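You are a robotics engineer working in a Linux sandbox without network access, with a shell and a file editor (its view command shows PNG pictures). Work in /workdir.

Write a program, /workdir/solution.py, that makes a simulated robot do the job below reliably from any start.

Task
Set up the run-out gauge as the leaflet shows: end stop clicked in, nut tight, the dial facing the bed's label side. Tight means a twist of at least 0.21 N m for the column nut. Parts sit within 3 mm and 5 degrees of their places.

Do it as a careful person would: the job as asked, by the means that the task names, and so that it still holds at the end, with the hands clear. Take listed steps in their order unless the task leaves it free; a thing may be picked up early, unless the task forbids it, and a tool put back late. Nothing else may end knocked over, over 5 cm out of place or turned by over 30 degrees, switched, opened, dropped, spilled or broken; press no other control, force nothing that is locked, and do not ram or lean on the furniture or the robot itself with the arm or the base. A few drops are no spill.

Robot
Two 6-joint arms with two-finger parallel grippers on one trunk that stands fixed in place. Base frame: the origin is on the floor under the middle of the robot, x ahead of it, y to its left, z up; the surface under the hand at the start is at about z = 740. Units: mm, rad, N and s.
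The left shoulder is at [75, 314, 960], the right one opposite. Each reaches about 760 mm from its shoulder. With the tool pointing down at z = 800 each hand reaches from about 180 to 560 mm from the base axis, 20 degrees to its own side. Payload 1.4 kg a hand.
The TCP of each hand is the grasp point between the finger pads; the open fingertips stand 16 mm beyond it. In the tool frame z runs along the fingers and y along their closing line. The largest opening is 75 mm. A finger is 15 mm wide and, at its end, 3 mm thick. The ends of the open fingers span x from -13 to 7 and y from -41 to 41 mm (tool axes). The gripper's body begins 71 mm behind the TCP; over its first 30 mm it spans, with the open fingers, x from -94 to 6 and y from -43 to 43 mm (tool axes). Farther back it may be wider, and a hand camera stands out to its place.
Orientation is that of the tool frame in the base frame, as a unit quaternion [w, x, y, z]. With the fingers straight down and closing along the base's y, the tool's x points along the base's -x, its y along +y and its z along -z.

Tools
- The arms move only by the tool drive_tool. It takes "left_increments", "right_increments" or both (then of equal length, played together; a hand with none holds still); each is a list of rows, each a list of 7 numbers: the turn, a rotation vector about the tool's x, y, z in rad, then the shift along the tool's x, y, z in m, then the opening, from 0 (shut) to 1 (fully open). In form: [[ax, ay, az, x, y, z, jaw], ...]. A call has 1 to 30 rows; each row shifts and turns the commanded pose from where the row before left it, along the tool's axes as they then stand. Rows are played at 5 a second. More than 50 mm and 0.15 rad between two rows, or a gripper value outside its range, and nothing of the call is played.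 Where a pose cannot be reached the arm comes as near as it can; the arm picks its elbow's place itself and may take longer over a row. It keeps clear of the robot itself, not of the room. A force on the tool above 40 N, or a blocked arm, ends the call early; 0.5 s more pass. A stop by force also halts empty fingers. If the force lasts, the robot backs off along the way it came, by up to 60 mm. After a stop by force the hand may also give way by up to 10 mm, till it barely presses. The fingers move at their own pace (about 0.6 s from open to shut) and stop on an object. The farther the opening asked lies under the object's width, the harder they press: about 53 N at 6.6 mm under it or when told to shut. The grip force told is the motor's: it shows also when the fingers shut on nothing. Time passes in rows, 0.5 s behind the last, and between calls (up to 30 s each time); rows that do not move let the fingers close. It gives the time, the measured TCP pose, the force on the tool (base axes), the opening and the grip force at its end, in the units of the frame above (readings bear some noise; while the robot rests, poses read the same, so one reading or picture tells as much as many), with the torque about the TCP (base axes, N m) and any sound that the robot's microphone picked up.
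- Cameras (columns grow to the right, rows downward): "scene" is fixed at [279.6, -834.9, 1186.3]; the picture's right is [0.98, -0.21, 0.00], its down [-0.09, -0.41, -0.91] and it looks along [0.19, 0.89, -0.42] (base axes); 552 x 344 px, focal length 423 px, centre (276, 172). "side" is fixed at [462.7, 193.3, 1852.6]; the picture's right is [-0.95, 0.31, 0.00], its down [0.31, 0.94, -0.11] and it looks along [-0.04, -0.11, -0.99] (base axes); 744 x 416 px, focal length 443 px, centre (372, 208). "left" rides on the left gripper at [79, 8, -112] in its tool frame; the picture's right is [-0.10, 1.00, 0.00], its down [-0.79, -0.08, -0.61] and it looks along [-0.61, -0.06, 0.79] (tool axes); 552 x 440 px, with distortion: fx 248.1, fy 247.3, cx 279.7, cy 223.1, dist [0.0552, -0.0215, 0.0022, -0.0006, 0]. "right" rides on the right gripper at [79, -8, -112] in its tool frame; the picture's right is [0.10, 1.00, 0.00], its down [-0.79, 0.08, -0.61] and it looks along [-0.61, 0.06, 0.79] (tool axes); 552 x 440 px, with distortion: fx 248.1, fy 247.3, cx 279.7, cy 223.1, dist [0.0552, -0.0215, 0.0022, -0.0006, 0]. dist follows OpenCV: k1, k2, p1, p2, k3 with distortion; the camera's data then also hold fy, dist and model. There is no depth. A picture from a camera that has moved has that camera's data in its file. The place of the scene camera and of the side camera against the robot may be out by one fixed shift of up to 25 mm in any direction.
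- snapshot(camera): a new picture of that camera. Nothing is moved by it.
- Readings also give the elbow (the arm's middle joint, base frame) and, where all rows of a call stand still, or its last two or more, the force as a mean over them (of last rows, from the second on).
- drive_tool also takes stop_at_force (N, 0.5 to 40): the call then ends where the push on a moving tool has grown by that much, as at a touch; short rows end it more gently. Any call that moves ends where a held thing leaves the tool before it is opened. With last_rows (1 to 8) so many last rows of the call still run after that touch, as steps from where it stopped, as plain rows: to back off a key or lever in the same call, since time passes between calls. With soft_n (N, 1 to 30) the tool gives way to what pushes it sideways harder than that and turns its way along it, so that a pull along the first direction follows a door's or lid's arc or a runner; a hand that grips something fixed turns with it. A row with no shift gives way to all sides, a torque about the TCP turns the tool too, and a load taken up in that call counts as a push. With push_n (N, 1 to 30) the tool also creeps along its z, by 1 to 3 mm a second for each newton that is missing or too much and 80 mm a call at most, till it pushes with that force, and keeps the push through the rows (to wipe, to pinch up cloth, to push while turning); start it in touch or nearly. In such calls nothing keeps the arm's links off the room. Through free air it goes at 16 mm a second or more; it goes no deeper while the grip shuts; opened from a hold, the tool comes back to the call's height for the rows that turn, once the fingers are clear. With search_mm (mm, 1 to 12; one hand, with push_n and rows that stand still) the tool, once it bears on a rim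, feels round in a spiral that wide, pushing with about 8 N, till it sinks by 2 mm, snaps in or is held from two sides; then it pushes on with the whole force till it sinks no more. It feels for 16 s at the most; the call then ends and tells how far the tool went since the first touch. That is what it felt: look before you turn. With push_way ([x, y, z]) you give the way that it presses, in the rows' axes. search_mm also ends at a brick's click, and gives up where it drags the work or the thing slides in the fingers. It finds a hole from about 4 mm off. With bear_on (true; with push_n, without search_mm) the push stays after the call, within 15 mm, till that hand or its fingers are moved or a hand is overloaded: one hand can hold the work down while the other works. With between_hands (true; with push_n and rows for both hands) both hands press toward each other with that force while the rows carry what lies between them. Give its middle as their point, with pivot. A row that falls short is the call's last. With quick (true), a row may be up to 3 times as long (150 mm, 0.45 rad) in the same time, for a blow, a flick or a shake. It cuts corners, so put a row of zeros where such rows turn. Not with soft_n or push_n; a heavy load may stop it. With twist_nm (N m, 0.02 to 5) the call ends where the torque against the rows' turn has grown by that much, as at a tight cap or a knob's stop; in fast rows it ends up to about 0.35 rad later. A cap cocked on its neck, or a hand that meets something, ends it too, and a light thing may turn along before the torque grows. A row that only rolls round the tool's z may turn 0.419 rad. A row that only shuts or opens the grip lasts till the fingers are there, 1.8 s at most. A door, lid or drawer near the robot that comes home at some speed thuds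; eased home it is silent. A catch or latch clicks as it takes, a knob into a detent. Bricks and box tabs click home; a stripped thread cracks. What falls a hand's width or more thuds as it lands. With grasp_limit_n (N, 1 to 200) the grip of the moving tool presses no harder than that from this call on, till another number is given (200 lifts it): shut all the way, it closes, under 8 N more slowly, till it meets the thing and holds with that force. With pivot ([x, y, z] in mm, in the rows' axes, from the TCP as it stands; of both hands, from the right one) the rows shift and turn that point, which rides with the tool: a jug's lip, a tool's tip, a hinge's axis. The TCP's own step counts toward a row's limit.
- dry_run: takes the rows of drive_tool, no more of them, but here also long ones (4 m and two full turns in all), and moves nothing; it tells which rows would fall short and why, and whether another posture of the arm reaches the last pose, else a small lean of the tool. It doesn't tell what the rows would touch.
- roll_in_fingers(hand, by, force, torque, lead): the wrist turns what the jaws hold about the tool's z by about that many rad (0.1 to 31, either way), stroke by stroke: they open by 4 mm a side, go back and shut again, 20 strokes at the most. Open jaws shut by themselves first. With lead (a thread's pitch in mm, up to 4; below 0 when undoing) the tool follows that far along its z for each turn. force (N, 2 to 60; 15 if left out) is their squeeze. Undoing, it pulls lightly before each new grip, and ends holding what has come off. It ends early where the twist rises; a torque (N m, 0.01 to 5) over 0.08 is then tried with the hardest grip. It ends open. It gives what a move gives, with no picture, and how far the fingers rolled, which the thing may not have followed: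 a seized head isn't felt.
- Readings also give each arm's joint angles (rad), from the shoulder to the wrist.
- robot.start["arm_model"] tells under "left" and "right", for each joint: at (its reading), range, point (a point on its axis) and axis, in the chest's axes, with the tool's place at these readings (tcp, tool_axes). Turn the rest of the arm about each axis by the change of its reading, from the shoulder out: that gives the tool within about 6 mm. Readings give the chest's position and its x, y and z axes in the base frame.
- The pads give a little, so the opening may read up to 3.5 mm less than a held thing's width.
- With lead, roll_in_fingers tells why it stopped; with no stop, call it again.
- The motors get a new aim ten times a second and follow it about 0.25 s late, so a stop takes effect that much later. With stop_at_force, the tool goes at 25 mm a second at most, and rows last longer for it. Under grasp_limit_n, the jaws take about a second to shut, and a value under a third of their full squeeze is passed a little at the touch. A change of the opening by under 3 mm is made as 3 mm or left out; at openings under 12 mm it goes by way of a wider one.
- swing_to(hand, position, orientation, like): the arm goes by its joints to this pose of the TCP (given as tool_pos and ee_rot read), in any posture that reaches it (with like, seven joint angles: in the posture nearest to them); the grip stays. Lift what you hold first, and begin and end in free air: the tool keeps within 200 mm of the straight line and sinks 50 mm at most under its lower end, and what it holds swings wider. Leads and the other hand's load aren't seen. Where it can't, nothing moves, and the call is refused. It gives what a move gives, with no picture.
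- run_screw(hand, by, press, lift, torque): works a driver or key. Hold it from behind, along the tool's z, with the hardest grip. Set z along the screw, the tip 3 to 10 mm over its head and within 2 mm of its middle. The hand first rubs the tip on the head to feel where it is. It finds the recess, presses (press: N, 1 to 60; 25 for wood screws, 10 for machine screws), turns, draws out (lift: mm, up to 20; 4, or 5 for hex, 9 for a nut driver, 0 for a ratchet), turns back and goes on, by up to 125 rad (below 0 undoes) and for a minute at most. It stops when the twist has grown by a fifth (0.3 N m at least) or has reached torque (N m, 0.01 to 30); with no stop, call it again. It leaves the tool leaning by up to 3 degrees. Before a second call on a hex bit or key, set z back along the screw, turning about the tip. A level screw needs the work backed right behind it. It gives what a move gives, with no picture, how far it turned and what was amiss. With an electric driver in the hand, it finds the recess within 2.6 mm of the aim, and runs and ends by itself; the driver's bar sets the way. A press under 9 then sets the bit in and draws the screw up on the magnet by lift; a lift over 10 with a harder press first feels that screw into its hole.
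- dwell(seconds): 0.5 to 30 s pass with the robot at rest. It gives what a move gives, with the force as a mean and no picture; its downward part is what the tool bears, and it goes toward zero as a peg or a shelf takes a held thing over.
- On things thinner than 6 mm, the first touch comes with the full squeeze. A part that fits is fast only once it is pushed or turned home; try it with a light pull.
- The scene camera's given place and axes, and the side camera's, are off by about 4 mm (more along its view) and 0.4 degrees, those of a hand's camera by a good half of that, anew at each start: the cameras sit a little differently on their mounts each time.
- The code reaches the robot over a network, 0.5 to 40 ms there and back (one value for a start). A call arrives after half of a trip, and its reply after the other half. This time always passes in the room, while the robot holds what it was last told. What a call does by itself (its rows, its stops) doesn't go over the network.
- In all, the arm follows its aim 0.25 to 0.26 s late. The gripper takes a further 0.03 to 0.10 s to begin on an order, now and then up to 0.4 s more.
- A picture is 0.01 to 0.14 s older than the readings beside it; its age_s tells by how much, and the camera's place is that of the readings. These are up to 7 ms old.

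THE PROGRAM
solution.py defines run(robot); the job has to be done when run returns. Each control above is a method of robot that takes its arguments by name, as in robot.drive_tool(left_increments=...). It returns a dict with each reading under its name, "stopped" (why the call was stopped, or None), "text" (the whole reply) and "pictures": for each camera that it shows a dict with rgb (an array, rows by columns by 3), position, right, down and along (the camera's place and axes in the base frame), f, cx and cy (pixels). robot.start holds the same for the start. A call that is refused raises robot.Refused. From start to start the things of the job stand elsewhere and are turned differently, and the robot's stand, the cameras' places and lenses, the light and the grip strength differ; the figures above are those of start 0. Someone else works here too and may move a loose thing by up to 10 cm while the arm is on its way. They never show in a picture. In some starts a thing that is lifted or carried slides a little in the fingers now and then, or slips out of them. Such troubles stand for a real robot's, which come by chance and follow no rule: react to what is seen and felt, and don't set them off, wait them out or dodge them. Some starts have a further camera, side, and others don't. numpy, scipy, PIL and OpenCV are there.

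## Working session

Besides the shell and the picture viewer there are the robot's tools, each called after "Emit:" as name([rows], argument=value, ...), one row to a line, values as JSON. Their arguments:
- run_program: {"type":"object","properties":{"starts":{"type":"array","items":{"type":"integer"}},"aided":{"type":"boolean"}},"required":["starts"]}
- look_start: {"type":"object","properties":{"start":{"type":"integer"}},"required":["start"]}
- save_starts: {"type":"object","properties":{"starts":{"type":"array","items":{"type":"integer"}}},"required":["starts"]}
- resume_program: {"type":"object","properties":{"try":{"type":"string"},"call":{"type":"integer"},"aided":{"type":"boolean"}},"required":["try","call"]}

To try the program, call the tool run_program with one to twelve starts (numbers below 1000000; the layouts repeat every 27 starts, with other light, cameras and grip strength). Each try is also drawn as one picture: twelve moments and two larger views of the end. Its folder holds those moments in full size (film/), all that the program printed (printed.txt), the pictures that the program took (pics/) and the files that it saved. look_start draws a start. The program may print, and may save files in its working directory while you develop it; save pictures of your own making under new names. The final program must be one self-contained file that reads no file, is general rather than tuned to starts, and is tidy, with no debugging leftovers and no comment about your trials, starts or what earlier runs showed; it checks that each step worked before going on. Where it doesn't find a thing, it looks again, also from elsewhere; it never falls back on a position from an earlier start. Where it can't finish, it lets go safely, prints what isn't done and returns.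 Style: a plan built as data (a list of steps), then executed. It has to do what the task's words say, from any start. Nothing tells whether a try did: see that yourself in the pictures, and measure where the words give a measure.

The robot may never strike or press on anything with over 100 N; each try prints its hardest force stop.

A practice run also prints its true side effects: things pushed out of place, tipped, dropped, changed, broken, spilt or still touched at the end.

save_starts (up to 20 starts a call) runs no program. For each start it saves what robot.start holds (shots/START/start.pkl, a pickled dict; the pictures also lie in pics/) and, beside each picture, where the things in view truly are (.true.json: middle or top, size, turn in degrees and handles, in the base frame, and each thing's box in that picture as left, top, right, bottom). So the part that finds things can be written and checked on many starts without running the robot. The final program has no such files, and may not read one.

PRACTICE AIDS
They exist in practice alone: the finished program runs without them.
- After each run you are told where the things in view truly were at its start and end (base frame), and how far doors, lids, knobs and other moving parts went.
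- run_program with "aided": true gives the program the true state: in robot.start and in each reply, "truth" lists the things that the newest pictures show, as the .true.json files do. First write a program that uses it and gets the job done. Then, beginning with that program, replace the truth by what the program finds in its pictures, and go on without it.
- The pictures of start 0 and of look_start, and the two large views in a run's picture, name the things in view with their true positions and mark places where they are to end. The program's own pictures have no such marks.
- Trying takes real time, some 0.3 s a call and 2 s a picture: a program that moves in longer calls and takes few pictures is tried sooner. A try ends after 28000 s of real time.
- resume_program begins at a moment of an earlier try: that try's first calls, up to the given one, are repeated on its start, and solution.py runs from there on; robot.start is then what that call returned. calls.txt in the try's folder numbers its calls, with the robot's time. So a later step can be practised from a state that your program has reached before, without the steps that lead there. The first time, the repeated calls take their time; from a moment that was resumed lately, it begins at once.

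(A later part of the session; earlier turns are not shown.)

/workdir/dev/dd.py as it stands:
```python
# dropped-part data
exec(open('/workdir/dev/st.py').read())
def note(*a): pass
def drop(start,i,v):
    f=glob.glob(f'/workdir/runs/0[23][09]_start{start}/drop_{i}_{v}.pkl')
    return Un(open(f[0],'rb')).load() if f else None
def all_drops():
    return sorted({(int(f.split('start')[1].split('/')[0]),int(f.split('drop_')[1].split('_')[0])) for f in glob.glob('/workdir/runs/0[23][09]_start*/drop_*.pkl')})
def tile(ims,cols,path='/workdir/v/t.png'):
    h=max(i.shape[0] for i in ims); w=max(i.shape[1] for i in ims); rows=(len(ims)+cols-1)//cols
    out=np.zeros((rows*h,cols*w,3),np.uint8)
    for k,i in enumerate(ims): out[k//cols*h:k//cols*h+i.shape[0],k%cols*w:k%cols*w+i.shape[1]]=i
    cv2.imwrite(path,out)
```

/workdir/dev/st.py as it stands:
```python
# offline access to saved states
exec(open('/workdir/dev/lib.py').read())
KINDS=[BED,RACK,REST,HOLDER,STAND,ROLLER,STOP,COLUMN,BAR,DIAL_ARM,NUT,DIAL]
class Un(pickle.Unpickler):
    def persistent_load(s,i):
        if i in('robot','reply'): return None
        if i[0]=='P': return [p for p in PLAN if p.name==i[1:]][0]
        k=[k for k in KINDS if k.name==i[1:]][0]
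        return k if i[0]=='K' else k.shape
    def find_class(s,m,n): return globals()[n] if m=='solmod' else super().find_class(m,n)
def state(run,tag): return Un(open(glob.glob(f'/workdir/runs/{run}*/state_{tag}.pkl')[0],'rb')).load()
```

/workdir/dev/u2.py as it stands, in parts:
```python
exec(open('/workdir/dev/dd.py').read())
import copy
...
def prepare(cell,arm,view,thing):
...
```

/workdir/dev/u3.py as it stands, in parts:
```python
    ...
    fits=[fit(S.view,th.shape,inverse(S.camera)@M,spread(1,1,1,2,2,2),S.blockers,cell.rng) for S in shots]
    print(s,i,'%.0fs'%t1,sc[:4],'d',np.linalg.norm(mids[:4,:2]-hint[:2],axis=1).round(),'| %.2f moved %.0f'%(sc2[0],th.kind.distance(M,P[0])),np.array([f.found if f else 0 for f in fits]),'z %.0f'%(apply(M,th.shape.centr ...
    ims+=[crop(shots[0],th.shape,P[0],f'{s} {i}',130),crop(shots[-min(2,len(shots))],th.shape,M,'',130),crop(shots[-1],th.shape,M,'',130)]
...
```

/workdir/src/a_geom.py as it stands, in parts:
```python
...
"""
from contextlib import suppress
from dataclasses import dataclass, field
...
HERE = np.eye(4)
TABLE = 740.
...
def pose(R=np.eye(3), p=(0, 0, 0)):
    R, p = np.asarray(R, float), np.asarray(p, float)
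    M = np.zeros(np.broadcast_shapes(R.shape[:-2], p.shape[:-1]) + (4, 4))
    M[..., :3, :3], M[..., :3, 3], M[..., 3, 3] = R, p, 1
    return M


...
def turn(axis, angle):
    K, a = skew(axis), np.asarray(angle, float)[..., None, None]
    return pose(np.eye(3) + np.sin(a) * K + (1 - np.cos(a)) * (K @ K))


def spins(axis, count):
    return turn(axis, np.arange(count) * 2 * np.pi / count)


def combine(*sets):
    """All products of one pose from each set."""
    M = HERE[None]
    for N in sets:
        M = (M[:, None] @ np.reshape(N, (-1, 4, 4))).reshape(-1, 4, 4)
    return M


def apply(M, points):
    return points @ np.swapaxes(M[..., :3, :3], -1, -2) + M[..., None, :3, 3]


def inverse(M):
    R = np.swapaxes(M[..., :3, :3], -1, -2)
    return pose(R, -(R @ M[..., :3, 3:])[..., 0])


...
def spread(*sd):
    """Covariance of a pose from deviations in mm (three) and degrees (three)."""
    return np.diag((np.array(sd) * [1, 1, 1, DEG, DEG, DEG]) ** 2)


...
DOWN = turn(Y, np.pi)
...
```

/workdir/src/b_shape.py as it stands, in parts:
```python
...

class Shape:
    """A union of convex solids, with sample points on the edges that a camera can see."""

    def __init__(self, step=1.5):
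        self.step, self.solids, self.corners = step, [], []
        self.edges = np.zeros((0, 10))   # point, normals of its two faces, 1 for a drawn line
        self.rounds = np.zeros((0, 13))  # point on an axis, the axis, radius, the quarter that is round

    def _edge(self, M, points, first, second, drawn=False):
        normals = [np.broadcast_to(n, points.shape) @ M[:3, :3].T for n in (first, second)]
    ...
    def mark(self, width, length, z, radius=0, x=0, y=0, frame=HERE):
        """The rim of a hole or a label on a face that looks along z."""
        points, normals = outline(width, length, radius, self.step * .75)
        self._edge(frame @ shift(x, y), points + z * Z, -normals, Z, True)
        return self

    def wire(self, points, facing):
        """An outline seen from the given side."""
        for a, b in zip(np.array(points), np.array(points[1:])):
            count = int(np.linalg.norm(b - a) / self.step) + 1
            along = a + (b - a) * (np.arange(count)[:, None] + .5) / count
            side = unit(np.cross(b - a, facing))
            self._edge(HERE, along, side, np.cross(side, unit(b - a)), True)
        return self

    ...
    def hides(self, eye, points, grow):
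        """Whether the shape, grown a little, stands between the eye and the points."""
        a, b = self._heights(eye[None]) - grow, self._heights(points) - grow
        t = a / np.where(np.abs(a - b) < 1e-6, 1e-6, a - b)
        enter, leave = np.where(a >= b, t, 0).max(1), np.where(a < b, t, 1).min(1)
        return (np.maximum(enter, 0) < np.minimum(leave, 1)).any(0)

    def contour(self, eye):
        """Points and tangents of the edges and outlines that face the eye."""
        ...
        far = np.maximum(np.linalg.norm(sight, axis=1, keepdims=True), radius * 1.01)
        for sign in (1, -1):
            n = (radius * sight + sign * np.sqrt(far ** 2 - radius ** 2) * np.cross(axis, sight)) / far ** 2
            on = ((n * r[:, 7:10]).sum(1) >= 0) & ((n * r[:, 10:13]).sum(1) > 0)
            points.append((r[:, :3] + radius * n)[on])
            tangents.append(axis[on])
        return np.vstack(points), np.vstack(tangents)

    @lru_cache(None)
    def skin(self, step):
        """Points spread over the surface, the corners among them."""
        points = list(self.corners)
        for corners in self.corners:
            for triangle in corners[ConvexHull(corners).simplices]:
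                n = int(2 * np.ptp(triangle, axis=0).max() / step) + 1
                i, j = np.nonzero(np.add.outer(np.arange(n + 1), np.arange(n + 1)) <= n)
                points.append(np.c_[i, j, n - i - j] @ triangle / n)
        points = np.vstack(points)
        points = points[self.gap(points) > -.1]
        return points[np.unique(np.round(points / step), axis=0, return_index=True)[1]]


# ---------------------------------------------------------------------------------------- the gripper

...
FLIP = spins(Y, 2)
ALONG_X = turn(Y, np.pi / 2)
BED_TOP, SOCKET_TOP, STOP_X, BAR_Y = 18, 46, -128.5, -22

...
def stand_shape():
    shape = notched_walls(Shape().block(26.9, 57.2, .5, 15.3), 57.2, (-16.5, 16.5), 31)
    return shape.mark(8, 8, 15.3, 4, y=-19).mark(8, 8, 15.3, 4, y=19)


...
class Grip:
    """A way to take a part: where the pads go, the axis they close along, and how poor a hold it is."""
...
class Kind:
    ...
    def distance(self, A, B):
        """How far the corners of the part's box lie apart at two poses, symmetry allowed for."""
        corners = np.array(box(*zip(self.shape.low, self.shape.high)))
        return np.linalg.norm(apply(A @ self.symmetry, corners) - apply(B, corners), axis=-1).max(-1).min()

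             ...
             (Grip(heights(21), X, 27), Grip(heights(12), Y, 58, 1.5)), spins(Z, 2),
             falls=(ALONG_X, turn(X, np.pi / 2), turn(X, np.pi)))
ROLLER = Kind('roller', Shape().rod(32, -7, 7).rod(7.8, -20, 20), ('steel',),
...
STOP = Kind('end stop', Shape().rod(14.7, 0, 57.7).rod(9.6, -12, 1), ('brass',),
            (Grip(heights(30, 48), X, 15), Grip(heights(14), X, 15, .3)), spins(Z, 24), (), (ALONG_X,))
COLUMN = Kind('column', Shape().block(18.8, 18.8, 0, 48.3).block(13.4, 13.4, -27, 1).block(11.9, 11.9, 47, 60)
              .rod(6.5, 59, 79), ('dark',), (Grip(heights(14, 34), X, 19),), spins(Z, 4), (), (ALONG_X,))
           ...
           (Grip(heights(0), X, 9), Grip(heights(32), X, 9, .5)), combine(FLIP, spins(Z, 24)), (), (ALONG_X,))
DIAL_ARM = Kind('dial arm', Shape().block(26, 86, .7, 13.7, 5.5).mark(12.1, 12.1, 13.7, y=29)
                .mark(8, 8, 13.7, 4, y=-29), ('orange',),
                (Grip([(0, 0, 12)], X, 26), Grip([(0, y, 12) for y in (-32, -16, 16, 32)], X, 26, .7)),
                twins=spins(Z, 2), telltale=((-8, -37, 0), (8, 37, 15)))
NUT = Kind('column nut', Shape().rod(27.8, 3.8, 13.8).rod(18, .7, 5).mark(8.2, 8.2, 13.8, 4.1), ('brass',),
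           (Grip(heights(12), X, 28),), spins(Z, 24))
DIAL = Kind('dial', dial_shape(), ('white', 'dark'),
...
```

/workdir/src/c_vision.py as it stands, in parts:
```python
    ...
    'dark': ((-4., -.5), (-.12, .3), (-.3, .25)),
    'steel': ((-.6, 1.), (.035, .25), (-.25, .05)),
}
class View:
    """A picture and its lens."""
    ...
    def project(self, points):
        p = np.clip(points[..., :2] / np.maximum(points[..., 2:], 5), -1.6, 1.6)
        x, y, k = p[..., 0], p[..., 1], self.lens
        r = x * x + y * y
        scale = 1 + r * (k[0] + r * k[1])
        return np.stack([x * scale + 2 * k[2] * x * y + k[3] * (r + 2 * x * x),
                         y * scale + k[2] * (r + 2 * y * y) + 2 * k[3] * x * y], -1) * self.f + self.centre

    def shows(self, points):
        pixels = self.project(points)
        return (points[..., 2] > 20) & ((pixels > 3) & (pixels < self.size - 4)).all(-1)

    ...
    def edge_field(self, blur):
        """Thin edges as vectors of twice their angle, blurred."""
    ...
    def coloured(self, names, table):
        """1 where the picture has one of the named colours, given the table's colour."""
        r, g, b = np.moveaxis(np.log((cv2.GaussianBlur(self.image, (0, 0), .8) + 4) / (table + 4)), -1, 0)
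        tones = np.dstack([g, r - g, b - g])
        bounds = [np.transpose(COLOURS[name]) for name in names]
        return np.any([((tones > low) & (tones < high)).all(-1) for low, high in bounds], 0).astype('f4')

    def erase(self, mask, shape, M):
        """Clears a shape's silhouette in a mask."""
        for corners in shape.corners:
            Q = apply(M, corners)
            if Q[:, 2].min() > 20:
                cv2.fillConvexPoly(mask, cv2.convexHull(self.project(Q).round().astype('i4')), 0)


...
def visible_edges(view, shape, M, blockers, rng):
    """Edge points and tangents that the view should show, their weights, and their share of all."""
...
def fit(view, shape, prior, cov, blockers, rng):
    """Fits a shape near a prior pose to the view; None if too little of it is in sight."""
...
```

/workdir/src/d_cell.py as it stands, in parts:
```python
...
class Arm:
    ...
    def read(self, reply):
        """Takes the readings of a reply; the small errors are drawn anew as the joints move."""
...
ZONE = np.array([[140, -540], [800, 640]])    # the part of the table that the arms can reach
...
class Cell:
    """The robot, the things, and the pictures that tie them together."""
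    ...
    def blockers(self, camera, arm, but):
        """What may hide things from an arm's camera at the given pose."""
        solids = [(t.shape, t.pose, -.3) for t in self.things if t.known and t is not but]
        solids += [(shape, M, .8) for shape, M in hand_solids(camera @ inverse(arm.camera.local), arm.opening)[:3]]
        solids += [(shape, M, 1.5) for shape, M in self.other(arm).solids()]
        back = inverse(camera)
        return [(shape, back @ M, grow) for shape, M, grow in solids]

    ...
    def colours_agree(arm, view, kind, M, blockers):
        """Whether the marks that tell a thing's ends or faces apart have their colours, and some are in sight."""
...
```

View /workdir/v/t.png

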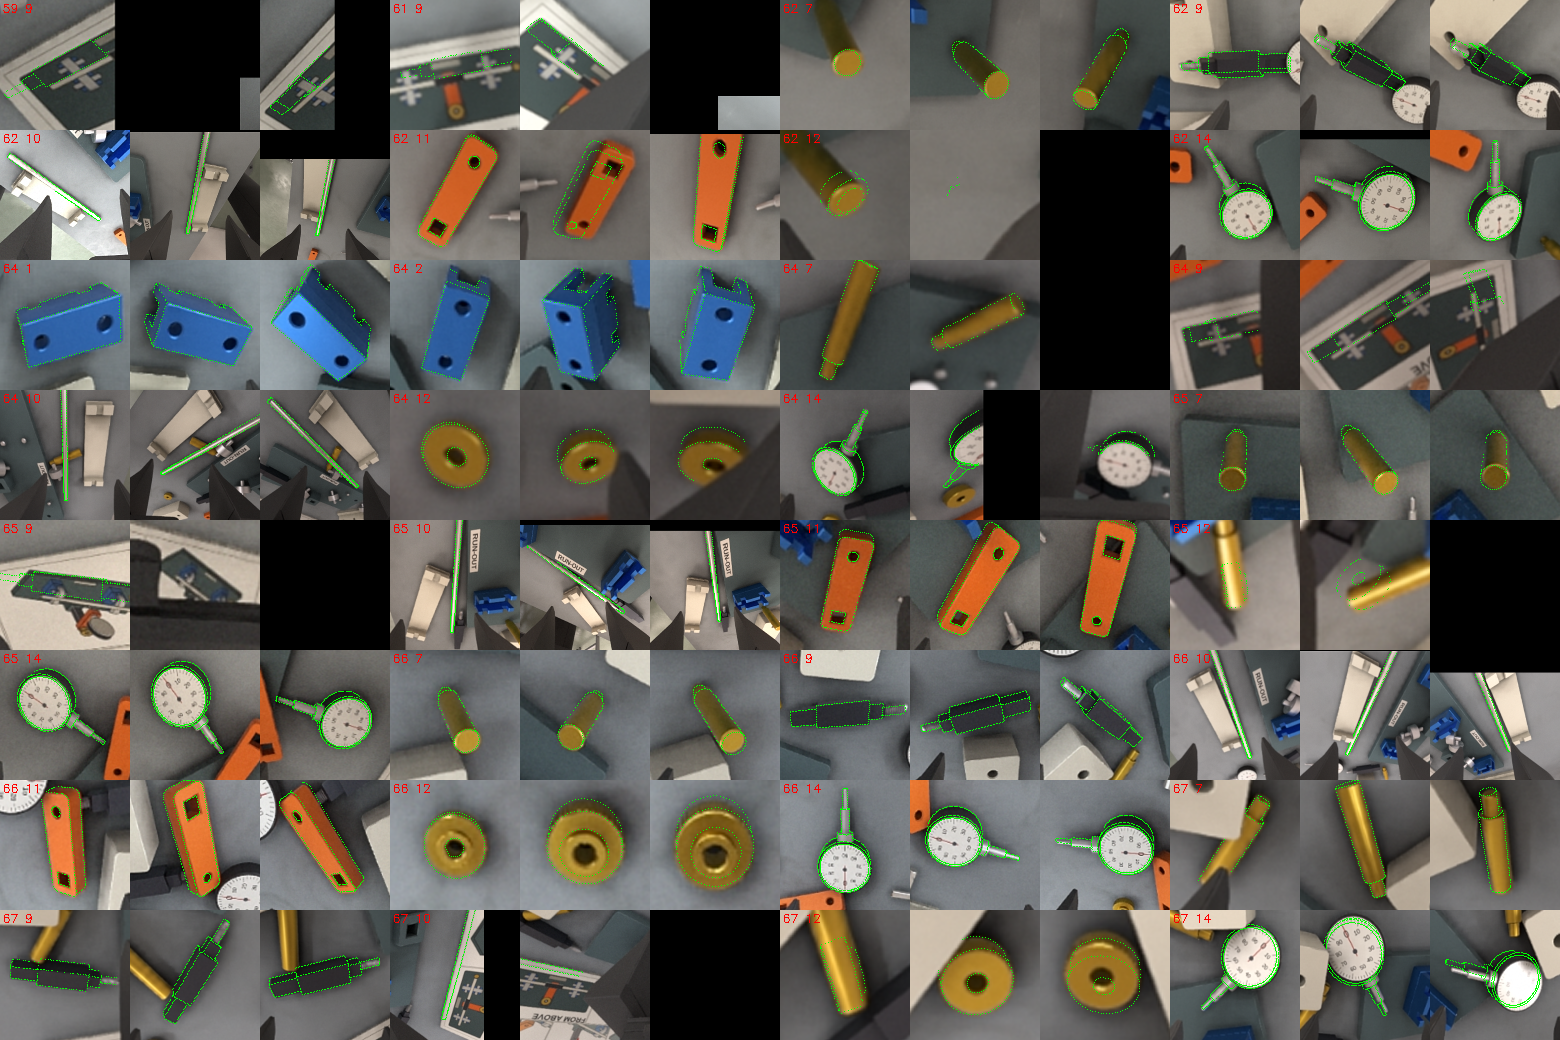

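```bash
cd /workdir && cat > dev/u4.py <<'EOF'
exec(open('/workdir/dev/u3.py').read())
ims=[]
for s,i in ((59,9),(61,9),(64,9),(65,9)):
    job,eye,th,pic,T,hint=drop(s,i,0); view=View(pic); im=pic['rgb'][...,::-1].copy()
    S=prepare(job.cell,eye,view,th)
    ims+= [im[:280,60:500],np.dstack([np.clip(np.linalg.norm(S.fields[.7],axis=-1)*300,0,255)]*2+[S.colour*200]).astype('u1')[:280,60:500]]
tile(ims,4)
EOF
OMP_NUM_THREADS=1 python dev/u4.py
```

```text
(no output)
```

View /workdir/v/t.png

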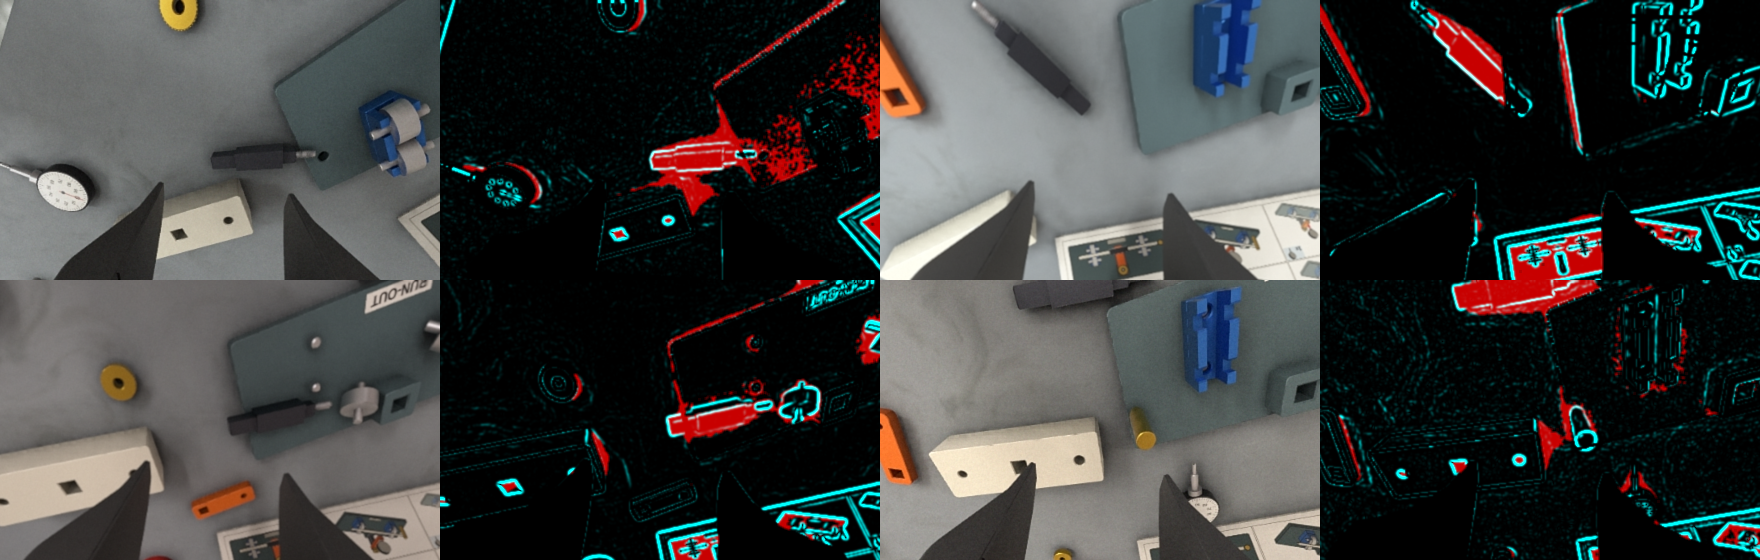

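```bash
cd /workdir && cp -r src /tmp/src_ctx6 && python - <<'EOF'
import re
def sub(f,a,b,n=1):
    s=open(f).read(); assert s.count(a)>=1,(f,a); open(f,'w').write(s.replace(a,b) if n==0 else s.replace(a,b,n))
B='src/b_shape.py'
sub(B,'''class Shape:
''','''ALL_ROUND = (turn(Z, 2.4 * np.arange(400)) @ turn(Y, np.arccos(np.linspace(-.9975, .9975, 400))))[:, :3, 2]


class Shape:
''')
sub(B,'''    @lru_cache(None)
    def skin(self, step):''','''    @lru_cache(None)
    def sketches(self):
        """From each side in ALL_ROUND: short strokes (both ends) spread over the edges in sight, and their length."""
        strokes, lengths = [], []
        for side in ALL_ROUND:
            eye = self.centre + 240 * side
            points, tangents = self.contour(eye)
            run = np.cumsum(np.linalg.norm(np.cross(tangents, side), axis=1) * ~self.hides(eye, points, -.35))
            k = np.searchsorted(run, np.linspace(.003, .997, 144) * run[-1])
            strokes.append([points[k], points[k] + tangents[k]])
            lengths.append(run[-1])
        return np.array(strokes), np.array(lengths) / max(lengths)

    @lru_cache(None)
    def skin(self, step):''')
sub(B,"ALONG_X = turn(Y, np.pi / 2)\n","ALONG_X, UPSIDE_DOWN = turn(Y, np.pi / 2), turn(Y, np.pi)\n")
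sub(B,'''    return shape.mark(8, 8, 15.3, 4, y=-19).mark(8, 8, 15.3, 4, y=19)
''','''    return shape.bore(8, .5, 15.3, 4, y=-19).bore(8, .5, 15.3, 4, y=19)
''')
sub(B,'''    def wire(self''','''    def bore(self, width, z0, z1, radius=0, y=0):
        """The two rims of a hole right through."""
        return self.mark(width, width, z1, radius, y=y).mark(width, width, -z0, radius, y=y, frame=DOWN)

    def wire(self''')
sub(B,"falls=(ALONG_X, turn(X, np.pi / 2), turn(X, np.pi)))","falls=(ALONG_X, turn(X, np.pi / 2), UPSIDE_DOWN))")
sub(B,"spins(Z, 24), (), (ALONG_X,))\nCOLUMN","spins(Z, 24), (), (ALONG_X, HERE))\nCOLUMN")
sub(B,'''.mark(12.1, 12.1, 13.7, y=29)
                .mark(8, 8, 13.7, 4, y=-29), ('orange',),''','''.bore(12.1, .7, 13.7, y=29)
                .bore(8, .7, 13.7, 4, y=-29), ('orange',),''')
sub(B,"                twins=spins(Z, 2), telltale","                falls=(ALONG_X, UPSIDE_DOWN), twins=spins(Z, 2), telltale")
sub(B,".mark(8.2, 8.2, 13.8, 4.1), ('brass',),\n           (Grip(heights(12), X, 28),), spins(Z, 24))",".bore(8.2, .7, 13.8, 4.1), ('brass',),\n           (Grip(heights(12), X, 28),), spins(Z, 24), falls=(ALONG_X, UPSIDE_DOWN))")
sub('src/c_vision.py',"'steel': ((-.6, 1.), (.035, .25), (-.25, .05)),","'steel': ((-.6, 1.), (-.03, .25), (-.2, .1)),")
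EOF
cat > src/e_search.py <<'EOF'


# -------------------------------------------------------------------------------------- fallen things

HALF_TURNS = combine(spins(Z, 2), FLIP)
BREEDING = ((3, 4, 4, 1500), (3, 3, 3, 900), (3, 3, 2.5, 600), (1.5, 2, 2, 400), (1.5, 2, 1.5, 300), (1.5, 1, 1.2, 200),
            (1.5, 1, .8, 150), (.7, 1, .5, 100), (.7, 1, .3, 100))   # blur, stride, jitter, survivors


class Sighting:
    """A view from a known place, with those of its edges and colours that may belong to a fallen thing."""

    def __init__(self, cell, arm, view, thing):
        self.arm, self.view, self.camera, self.kind = arm, view, arm.camera.pose, thing.kind
        self.blockers = cell.blockers(self.camera, arm, thing)
        self.colour = view.coloured(thing.kind.colours, arm.table_colour)
        new = np.pad(np.ones_like(self.colour[3:-3, 3:-3]), 3)
        for shape, M, grow in self.blockers:
            if grow > 0:
                view.erase(self.colour, shape, M)
                view.erase(new, shape, M)
            else:
                points = shape.contour(eye := inverse(M)[:3, 3])[0]
                Q = apply(M, points[~shape.hides(eye, points, -.35)])
                new[tuple(view.project(Q[view.shows(Q)]).round().astype(int).T[::-1])] = 0
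        edges = view.edge_field(.7) * cv2.erode(new, np.ones((3, 3)))[..., None]
        strength = np.linalg.norm(edges, axis=-1)
        edges /= 1 + (cv2.blur(strength, (71, 71))[..., None] / .3) ** 2   # print is crowded with edges
        self.edges = {s: cv2.GaussianBlur(edges, (0, 0), s) * float(np.hypot(1, s)) for s in (.7, 1.5, 3)}
        self.likely = (cv2.blur(strength, (15, 15)) > .06) * cv2.dilate(self.colour, np.ones((5, 5)))

    def worth(self, poses, inside, blur, stride):
        """How well the thing's edges, and the colour at points inside it, are borne out at each pose."""
        view, shape, M = self.view, self.kind.shape, inverse(self.camera) @ poses
        strokes, lengths = shape.sketches()
        side = ((inverse(M)[:, :3, 3] - shape.centre) @ ALL_ROUND.T).argmax(1)
        first, last = np.swapaxes(view.project(apply(M[:, None], strokes[side, :, ::stride])), 0, 1)
        (x, y), (a, b) = (last - first).T, view.read(self.edges[blur], first).T
        edges = ((a * (y * y - x * x) - 2 * b * x * y) / (x * x + y * y + 1e-9)).mean(0)
        colour = view.read(self.colour, view.project(apply(M, inside))).mean(1)
        return edges * np.sqrt(lengths[side]) * np.minimum(.25 + colour, 1)

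    def support(self, M, rng):
        """The share of the thing's edges that are found near a pose; nothing if too little of it shows."""
        result = fit(self.view, self.kind.shape, inverse(self.camera) @ M, spread(.7, .7, .7, 1, 1, 1), self.blockers, rng)
        if result and result.shown > .5 and Cell.colours_agree(self.arm, self.view, self.kind, result.pose, self.blockers):
            return result.found
        return 0


def relief(cell):
    """The height of the table and of the things on it, a pixel to the mm."""
    heights = np.full(np.ptp(ZONE, axis=0)[::-1], TABLE, 'f4')
    solids = [apply(t.pose, corners) for t in cell.things if t.known for corners in t.shape.corners]
    for corners in sorted(solids, key=lambda corners: corners[:, 2].max()):
        cv2.fillConvexPoly(heights, cv2.convexHull((corners[:, :2] - ZONE[0]).round().astype('i4')), corners[:, 2].max())
    return cv2.erode(heights, np.ones((5, 5)))


def tumbles(cell, kind, sightings, near, radius, count=100000):
    """The likeliest poses of a fallen thing near a point, with their worth: dropped at random, then bred."""
    rng, shape, ground = cell.rng, kind.shape, relief(cell)
    skin = rng.permutation(shape.skin(min(shape.radius / 3, 10)))[:80] - shape.centre
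    half, centred = (shape.high - shape.low) / 2, pose(p=-shape.centre)
    spots, odds = np.dstack([rng.normal(near[:2], radius / 2, (800, 800, 2)), TABLE + 3 + rng.exponential(30, (800, 800))]), 1
    for s in sightings:
        odds = odds * (1e-3 + s.view.read(s.likely, s.view.project(apply(inverse(s.camera), spots))).astype(float))
    lean = Rotation.from_rotvec(rng.normal(0, .5, (count, 3)) * rng.integers(2, size=(count, 1))).as_matrix()
    poses = (pose(lean, rng.choice(spots.reshape(-1, 3), count, p=odds.ravel() / odds.sum()))
             @ turn(Z, rng.uniform(0, 2 * np.pi, count)) @ pose(rng.choice(kind.stands + kind.falls, count)[:, :3, :3]))
    for some in np.array_split(poses, count // 4000):
        points = apply(some, skin)
        some[:, 2, 3] += (View.read(ground, points[..., :2] - ZONE[0], cv2.INTER_NEAREST) - points[..., 2]).max(1)

    def worth(some):
        sunk = np.maximum(TABLE - 2 - (some[:, 2, :3] @ skin.T).min(1) - some[:, 2, 3], 0)
        astray = np.maximum((some[:, :2, 3] @ cell.field[:, :2].T + cell.field[:, 2]).max(1), 0)
        far = np.linalg.norm(some[:, :2, 3] - near[:2], axis=1)
        seen = np.mean([s.worth(some @ centred, shape.centre + .85 * skin[:16], blur, stride) for s in sightings], 0)
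        return seen / (1 + sunk / 10 + astray / 300 + (far / (radius + 150)) ** 2)

    for blur, stride, jitter, survivors in BREEDING:
        worths = np.concatenate([worth(some) for some in np.array_split(poses, len(poses) // 1000 + 1)])
        taken, kept = Counter(), []
        for k in np.argsort(-worths)[:20000]:
            taken[patch := tuple(poses[k, :2, 3] // (radius / 6))] += 1
            if taken[patch] <= survivors / 12 and len(kept) < survivors:
                kept.append(k)
        best = list(zip(worths[kept], poses[kept] @ centred))
        x = .6 * jitter * rng.standard_t(2, (12 * len(kept), 6)) * (rng.random((12 * len(kept), 6)) < .6)
        changes = pose(Rotation.from_rotvec(1.5 * x[:, 3:] / np.sqrt(half @ half - half ** 2)).as_matrix(),
                       x[:, :3] * np.maximum(half / 30, 1)) @ rng.choice(HALF_TURNS, len(x), p=(.85, .05, .05, .05))
        poses = np.r_[poses[kept], np.repeat(poses[kept], 12, 0) @ changes]
    return best
EOF
sed -i 's/^from contextlib import suppress/from collections import Counter\nfrom contextlib import suppress/' src/a_geom.py
cat > dev/u5.py <<'EOF'
exec(open('/workdir/dev/dd.py').read())
def crop(S,shape,M,text,size=200):
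    view=S.view; Mc=inverse(S.camera)@M; p,_,_=visible_edges(view,shape,Mc,S.blockers,np.random.default_rng(0))
    c=apply(Mc,shape.centre[None]); uv=view.project(c)[0]; r=max(shape.radius*250/c[0,2]*1.15,30); k=size/2/r
    A=np.array([[k,0,size/2-k*uv[0]],[0,k,size/2-k*uv[1]]]); im=cv2.warpAffine(view.image[...,::-1].astype('u1'),A,(size,size),flags=cv2.INTER_CUBIC)
    for u,v in (view.project(apply(Mc,p))@A[:,:2].T+A[:,2]).astype(int):
        if 0<=u<size and 0<=v<size: im[v,u]=(0,255,0)
    cv2.putText(im,text,(2,12),0,.4,(0,0,255),1); return im
def load(s,i):
    shots=[]
    for v in range(4):
        d=drop(s,i,v)
        if d: job,eye,th,pic,T,hint=d; shots.append(Sighting(job.cell,eye,View(pic),th))
    return job.cell,th,shots,T,hint
if 'u5' in sys.argv[0]:
  ims=[]
  for s,i in all_drops():
    if i not in eval(sys.argv[1]): continue
    cell,th,shots,T,hint=load(s,i); t0=time.time(); mid=lambda M:apply(M,th.shape.centre[None])[0]
    C=tumbles(cell,th.kind,shots[:1],hint,250); t1=time.time()-t0; D=[]
    for w,M in C:
        if all(np.linalg.norm(mid(M)-mid(N))>th.shape.radius+20 for _,N in D): D.append((w,M))
    w,M=tumbles(cell,th.kind,shots[:3],mid(D[0][1]),30+th.shape.radius/2,30000)[0]
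    print(s,i,'%.0f %.0fs'%(t1,time.time()-t0),np.array([d[0] for d in D[:3]]),'| %.2f moved %.0f'%(w,th.kind.distance(M,D[0][1])),np.array([S.support(M,cell.rng) for S in shots]),'z %.0f'%(mid(M)[2]-TABLE))
    ims+=[crop(shots[0],th.shape,D[0][1],f'{s} {i}',120),crop(shots[min(2,len(shots)-1)],th.shape,M,'',120)]
  tile(ims,12,sys.argv[2])
EOF
export OMP_NUM_THREADS=1; python dev/u5.py "(3,4,5,6,1,2,11)" v/t2.png > /tmp/b.txt 2>&1 & python dev/u5.py "(7,9,10,12,14)" v/t.png; wait; cat /tmp/b.txt
```

```text
59 9 2 4s [0.39 0.17] | 0.35 moved 6 [0.68 0.52 0.46 0.43] z 13
61 9 1 3s [0.35 0.28 0.22] | 0.23 moved 18 [0.4 0.  0.  0. ] z 13
62 7 1 3s [0.62 0.2  0.09] | 0.36 moved 43 [0.43 0.64 0.36 0.25] z 54
62 9 1 3s [0.27 0.17 0.16] | 0.15 moved 22 [0.39 0.27 0.39 0.32] z 47
62 10 1 3s [0.64] | 0.56 moved 5 [0.76 0.77 0.9  0.89] z 5
62 12 1 3s [0.37 0.32 0.3 ] | 0.13 moved 28 [0.39 0.   0.   0.  ] z 14
62 14 2 4s [0.53 0.28 0.26] | 0.41 moved 4 [0.76 0.66 0.67 0.72] z 8
64 7 1 3s [0.72 0.16 0.07] | 0.60 moved 11 [0.66 0.79 0.74 0.  ] z 24
64 9 1 3s [0.4  0.22 0.16] | 0.13 moved 1 [0.59 0.   0.   0.5 ] z 25
64 10 1 3s [0.72 0.25 0.19] | 0.52 moved 40 [0.82 0.56 0.68 0.65] z 18
64 12 1 3s [0.7  0.42 0.17] | 0.60 moved 11 [0.74 0.78 0.81 0.78] z 6
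64 14 1 3s [0.45 0.37 0.27] | 0.20 moved 3 [0.56 0.   0.   0.  ] z 24
65 7 1 3s [0.57 0.18 0.09] | 0.47 moved 2 [0.76 0.83 0.93 0.89] z 53
65 9 1 3s [0.29 0.13 0.12] | 0.33 moved 6 [0.   0.65 0.8  0.69] z 11
65 10 1 3s [0.67] | 0.54 moved 14 [0.62 0.74 0.64 0.67] z 5
65 12 1 3s [0.47 0.37 0.31] | 0.35 moved 4 [0.45 0.39 0.38 0.  ] z 17
65 14 1 3s [0.55 0.27 0.24] | 0.51 moved 2 [0.88 0.84 0.86 0.72] z 9
66 7 1 3s [0.61 0.2  0.1 ] | 0.58 moved 2 [0.84 0.89 0.83 0.89] z 36
66 9 1 3s [0.42 0.21 0.19] | 0.31 moved 9 [0.65 0.64 0.62 0.75] z 10
66 10 1 3s [0.87 0.33] | 0.75 moved 5 [0.9  0.94 0.83 0.85] z 4
66 12 1 3s [0.74 0.47 0.38] | 0.61 moved 33 [0.78 0.78 0.8  0.77] z 5
66 14 1 3s [0.47 0.33 0.3 ] | 0.47 moved 5 [0.83 0.73 0.75 0.79] z 8
67 7 1 3s [0.43 0.25 0.11] | 0.53 moved 3 [0.69 0.92 0.6  0.85] z 7
67 9 1 3s [0.43 0.18 0.17] | 0.33 moved 8 [0.67 0.57 0.63 0.6 ] z 10
67 10 1 3s [0.48 0.43] | 0.53 moved 65 [0.   0.7  0.   0.72] z 4
67 12 1 3s [0.67 0.55 0.48] | 0.67 moved 10 [0.91 0.91 0.93 0.9 ] z 8
67 14 1 3s [0.43 0.34 0.29] | 0.31 moved 82 [0.82 0.69 0.66 0.61] z 27
62 3 1 3s [0.52 0.28 0.23] | 0.46 moved 2 [0.9  0.87 0.85 0.8 ] z 33
62 4 1 3s [0.53 0.46 0.31] | 0.39 moved 3 [0.93 0.93 0.94 0.93] z 16
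62 5 1 3s [0.66 0.46 0.26] | 0.39 moved 3 [0.93 0.83 0.   0.76] z 17
62 6 1 3s [0.58 0.58 0.39] | 0.63 moved 3 [0.95 0.86 0.91 0.9 ] z 35
62 11 1 3s [0.95 0.11 0.09] | 0.57 moved 30 [0.84 0.95 0.31 0.92] z 6
64 1 1 3s [0.53 0.19 0.07] | 0.50 moved 4 [0.8  0.85 0.89 0.77] z 20
64 2 1 3s [0.59 0.45] | 0.36 moved 112 [0.81 0.88 0.73 0.77] z 15
64 3 1 3s [0.58 0.23 0.23] | 0.29 moved 4 [0.81 0.78 0.   0.  ] z 35
64 4 1 3s [0.51 0.38 0.27] | 0.20 moved 115 [0.68 0.79 0.   0.  ] z 15
64 5 1 3s [0.68 0.46 0.35] | 0.37 moved 1 [0.82 0.8  0.   0.  ] z 34
64 6 1 3s [0.43 0.42 0.38] | 0.41 moved 2 [0.83 0.83 0.89 0.77] z 15
65 3 1 3s [0.44 0.27 0.26] | 0.35 moved 7 [0.78 0.84 0.86 0.81] z 16
65 4 1 3s [0.52 0.29 0.27] | 0.46 moved 1 [0.8  0.82 0.86 0.78] z 16
65 5 1 2s [0.7  0.42 0.27] | 0.71 moved 2 [0.9] z 18
65 6 1 3s [0.54 0.47 0.28] | 0.24 moved 2 [0.88 0.   0.   0.81] z 15
65 11 1 3s [0.79 0.2  0.09] | 0.80 moved 31 [0.89 0.81 0.98 0.98] z 25
66 3 1 3s [0.49 0.33 0.33] | 0.42 moved 2 [0.86 0.74 0.8  0.81] z 34
66 4 1 3s [0.48 0.46 0.34] | 0.58 moved 6 [0.66 0.81 0.82 0.9 ] z 34
66 5 1 3s [0.42 0.38 0.26] | 0.43 moved 1 [0.78 0.74 0.71 0.78] z 34
66 6 1 3s [0.46 0.44 0.3 ] | 0.46 moved 95 [0.79 0.71 0.76 0.81] z 34
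66 11 1 3s [0.71 0.05] | 0.66 moved 2 [0.95 0.95 0.98 0.96] z 14
67 5 1 3s [0.48 0.28 0.27] | 0.35 moved 10 [0.8  0.84 0.83 0.88] z 34
67 6 1 3s [0.44 0.44 0.28] | 0.48 moved 1 [0.82 0.8  0.83 0.75] z 16
```

View /workdir/v/t.png

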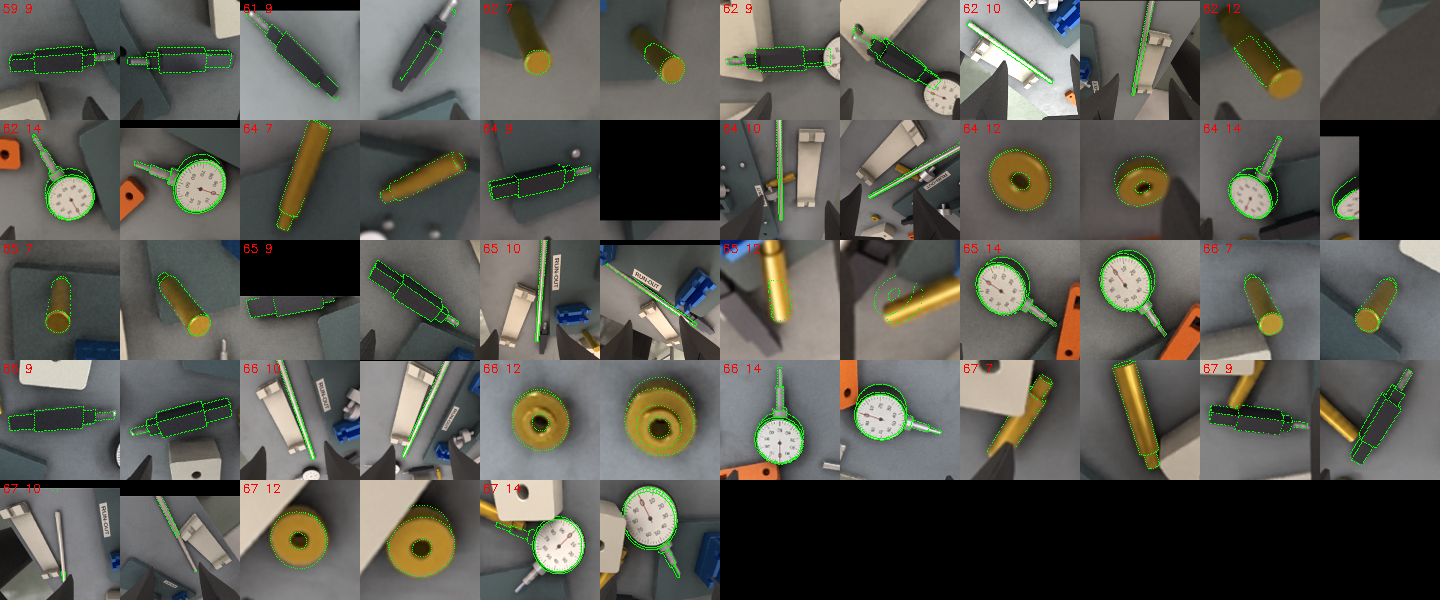

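```bash
cd /workdir && cat > dev/ed.py <<'EOF'
def sub(f,a,b,n=1):
    f='/workdir/src/'+f if not f.startswith(('/','dev')) else f
    s=open(f).read(); assert s.count(a)>=1,(f,a); open(f,'w').write(s.replace(a,b) if n==0 else s.replace(a,b,n))
def cut(f,a,b,new):
    f='/workdir/src/'+f; s=open(f).read(); i=s.index(a); j=s.index(b,i) if b else len(s); open(f,'w').write(s[:i]+new+s[j:])
EOF
python - <<'EOF'
exec(open('/workdir/dev/ed.py').read())
cut('e_search.py','BREEDING =','class Sighting','''BREEDING = ((3, 4, 4, 3000), (3, 3, 3, 2000), (3, 3, 2.5, 1200), (1.5, 2, 2, 800), (1.5, 2, 1.5, 500),
            (1.5, 1, 1.2, 300), (1.5, 1, .8, 200), (.7, 1, .5, 120), (.7, 1, .3, 120))   # blur, stride, jitter, kept


''')
cut('e_search.py','def tumbles',None,'''def tumbles(cell, kind, sightings, near, radius, skin, count=160000):
    """Random poses of a thing's middle near a point, most where the views hint at it, and resting on something."""
    rng, ground, odds = cell.rng, relief(cell), 1
    spots = np.dstack([rng.normal(near[:2], radius / 2, (800, 800, 2)), TABLE + 3 + rng.exponential(30, (800, 800))])
    for s in sightings:
        odds = odds * (1e-3 + s.view.read(s.likely, s.view.project(apply(inverse(s.camera), spots))).astype(float))
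    lean = Rotation.from_rotvec(rng.normal(0, .5, (count, 3)) * rng.integers(2, size=(count, 1))).as_matrix()
    rests = combine(spins(Z, 360), pose(np.array(kind.stands + kind.falls)[:, :3, :3]))
    poses = pose(lean, rng.choice(spots.reshape(-1, 3), count, p=odds.ravel() / odds.sum())) @ rng.choice(rests, count)
    for some in np.array_split(poses[count // 4:], count // 4000):
        points = apply(some, skin)
        some[:, 2, 3] += (View.read(ground, points[..., :2] - ZONE[0], cv2.INTER_NEAREST) - points[..., 2]).max(1)
    return poses


def likeliest(cell, kind, sightings, near, radius, seeds=np.zeros((0, 4, 4))):
    """Poses of a fallen thing near a point, bred from random ones to suit the views; best first, with their worth."""
    rng, shape = cell.rng, kind.shape
    skin = rng.permutation(shape.skin(min(shape.radius / 3, 10)))[:80] - shape.centre
    half, centred = (shape.high - shape.low) / 2, pose(p=-shape.centre)

    def worth(some, *fineness):
        sunk = np.maximum(TABLE - 2 - (some[:, 2, :3] @ skin.T).min(1) - some[:, 2, 3], 0)
        astray = np.maximum((some[:, :2, 3] @ cell.field[:, :2].T + cell.field[:, 2]).max(1), 0)
        far = np.linalg.norm(some[:, :2, 3] - near[:2], axis=1)
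        seen = np.mean([s.worth(some @ centred, shape.centre + .85 * skin[:16], *fineness) for s in sightings], 0)
        return seen / (1 + sunk / 10 + astray / 300 + (far / 400) ** 2)

    def offspring(parents, jitter):
        x = .6 * jitter * rng.standard_t(2, (len(parents), 6)) * (rng.random((len(parents), 6)) < .6)
        turns = Rotation.from_rotvec(1.5 * x[:, 3:] / np.sqrt(half @ half - half ** 2)).as_matrix()
        flips = rng.choice(HALF_TURNS, len(x), p=(.85, .05, .05, .05))
        return parents @ pose(turns, x[:, :3] * np.maximum(half / 30, 1)) @ flips

    parents, young = seeds @ inverse(centred), tumbles(cell, kind, sightings, near, radius, skin)
    for blur, stride, jitter, most in BREEDING:
        poses, taken, kept = np.r_[parents, young], Counter(), []
        worths = np.concatenate([worth(some, blur, stride) for some in np.array_split(poses, len(poses) // 1000 + 1)])
        for k in np.argsort(-worths)[:30000]:
            taken[patch := tuple(poses[k, :2, 3] // (radius / 6))] += 1
            if taken[patch] <= most / 12 and len(kept) < most:
                kept.append(k)
        parents, young = poses[kept], offspring(np.repeat(poses[kept], 12, 0), jitter)
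    return parents @ centred, worths[kept]
''')
sub('dev/u5.py','C=tumbles(cell,th.kind,shots[:1],hint,250);','C=list(zip(*likeliest(cell,th.kind,shots[:1],hint,250)[::-1]));')
sub('dev/u5.py','w,M=tumbles(cell,th.kind,shots[:3],mid(D[0][1]),30+th.shape.radius/2,30000)[0]','''P=D[0][1][None]; mv=[]
    for n in (2,3,4):
        last=P[0]; P,W=likeliest(cell,th.kind,shots[:n],mid(P[0]),30+th.shape.radius/2,P); mv.append(th.kind.distance(last,P[0]))
    w,M=W[0],P[0]''')
sub('dev/u5.py',"'| %.2f moved %.0f'%(w,th.kind.distance(M,D[0][1]))","'| %.2f moved'%w,np.round(mv)")
EOF
export OMP_NUM_THREADS=1; python dev/u5.py "(1,2,11,12,14)" v/t2.png > /tmp/b.txt 2>&1 & /usr/bin/time -f %MkB python dev/u5.py "(7,9,10)" v/t.png; wait; cat /tmp/b.txt; python -c "
import cv2,numpy as np; cv2.imwrite('v/t.png',np.vstack([cv2.imread('v/t.png'),cv2.imread('v/t2.png')]))"
```

```text
62 11 2 16s [0.94 0.13 0.09] | 0.61 moved [32.  1.  1.] [0.84 0.95 0.29 0.92] z 5
62 12 2 16s [0.45 0.4  0.38] | 0.12 moved [29. 39.  5.] [0.35 0.   0.   0.  ] z 78
62 14 2 19s [0.53 0.3  0.25] | 0.45 moved [5. 3. 2.] [0.76 0.67 0.73 0.74] z 8
64 1 2 19s [0.53 0.27 0.2 ] | 0.49 moved [3. 2. 2.] [0.8  0.89 0.91 0.77] z 21
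64 2 2 18s [0.61 0.46 0.26] | 0.45 moved [115.   3.   0.] [0.8  0.88 0.74 0.78] z 14
64 12 2 17s [0.7  0.42 0.26] | 0.54 moved [10.  3.  3.] [0.75 0.77 0.78 0.78] z 7
64 14 2 19s [0.45 0.39 0.29] | 0.24 moved [9. 6. 1.] [0.61 0.   0.   0.  ] z 27
65 11 2 17s [0.79 0.41 0.09] | 0.79 moved [ 6.  1. 30.] [0.86 0.81 0.98 0.98] z 25
65 12 2 18s [0.47 0.41 0.36] | 0.27 moved [8. 3. 2.] [0.49 0.42 0.4  0.  ] z 25
65 14 2 17s [0.55 0.28 0.27] | 0.50 moved [1. 2. 0.] [0.88 0.85 0.88 0.84] z 9
66 11 2 16s [0.71 0.32 0.07] | 0.66 moved [3. 2. 1.] [0.95 0.92 0.97 0.95] z 15
66 12 2 15s [0.74 0.51 0.43] | 0.56 moved [33.  1.  2.] [0.77 0.8  0.8  0.75] z 7
66 14 2 16s [0.47 0.34 0.32] | 0.46 moved [138. 138.   1.] [0.85 0.81 0.8  0.8 ] z 9
67 12 2 16s [0.71 0.55 0.25] | 0.65 moved [9. 2. 3.] [0.9  0.88 0.91 0.9 ] z 6
67 14 2 17s [0.44 0.37 0.29] | 0.26 moved [81.  4.  8.] [0.74 0.67 0.87 0.7 ] z 28bash: /usr/bin/time: No such file or directory
```

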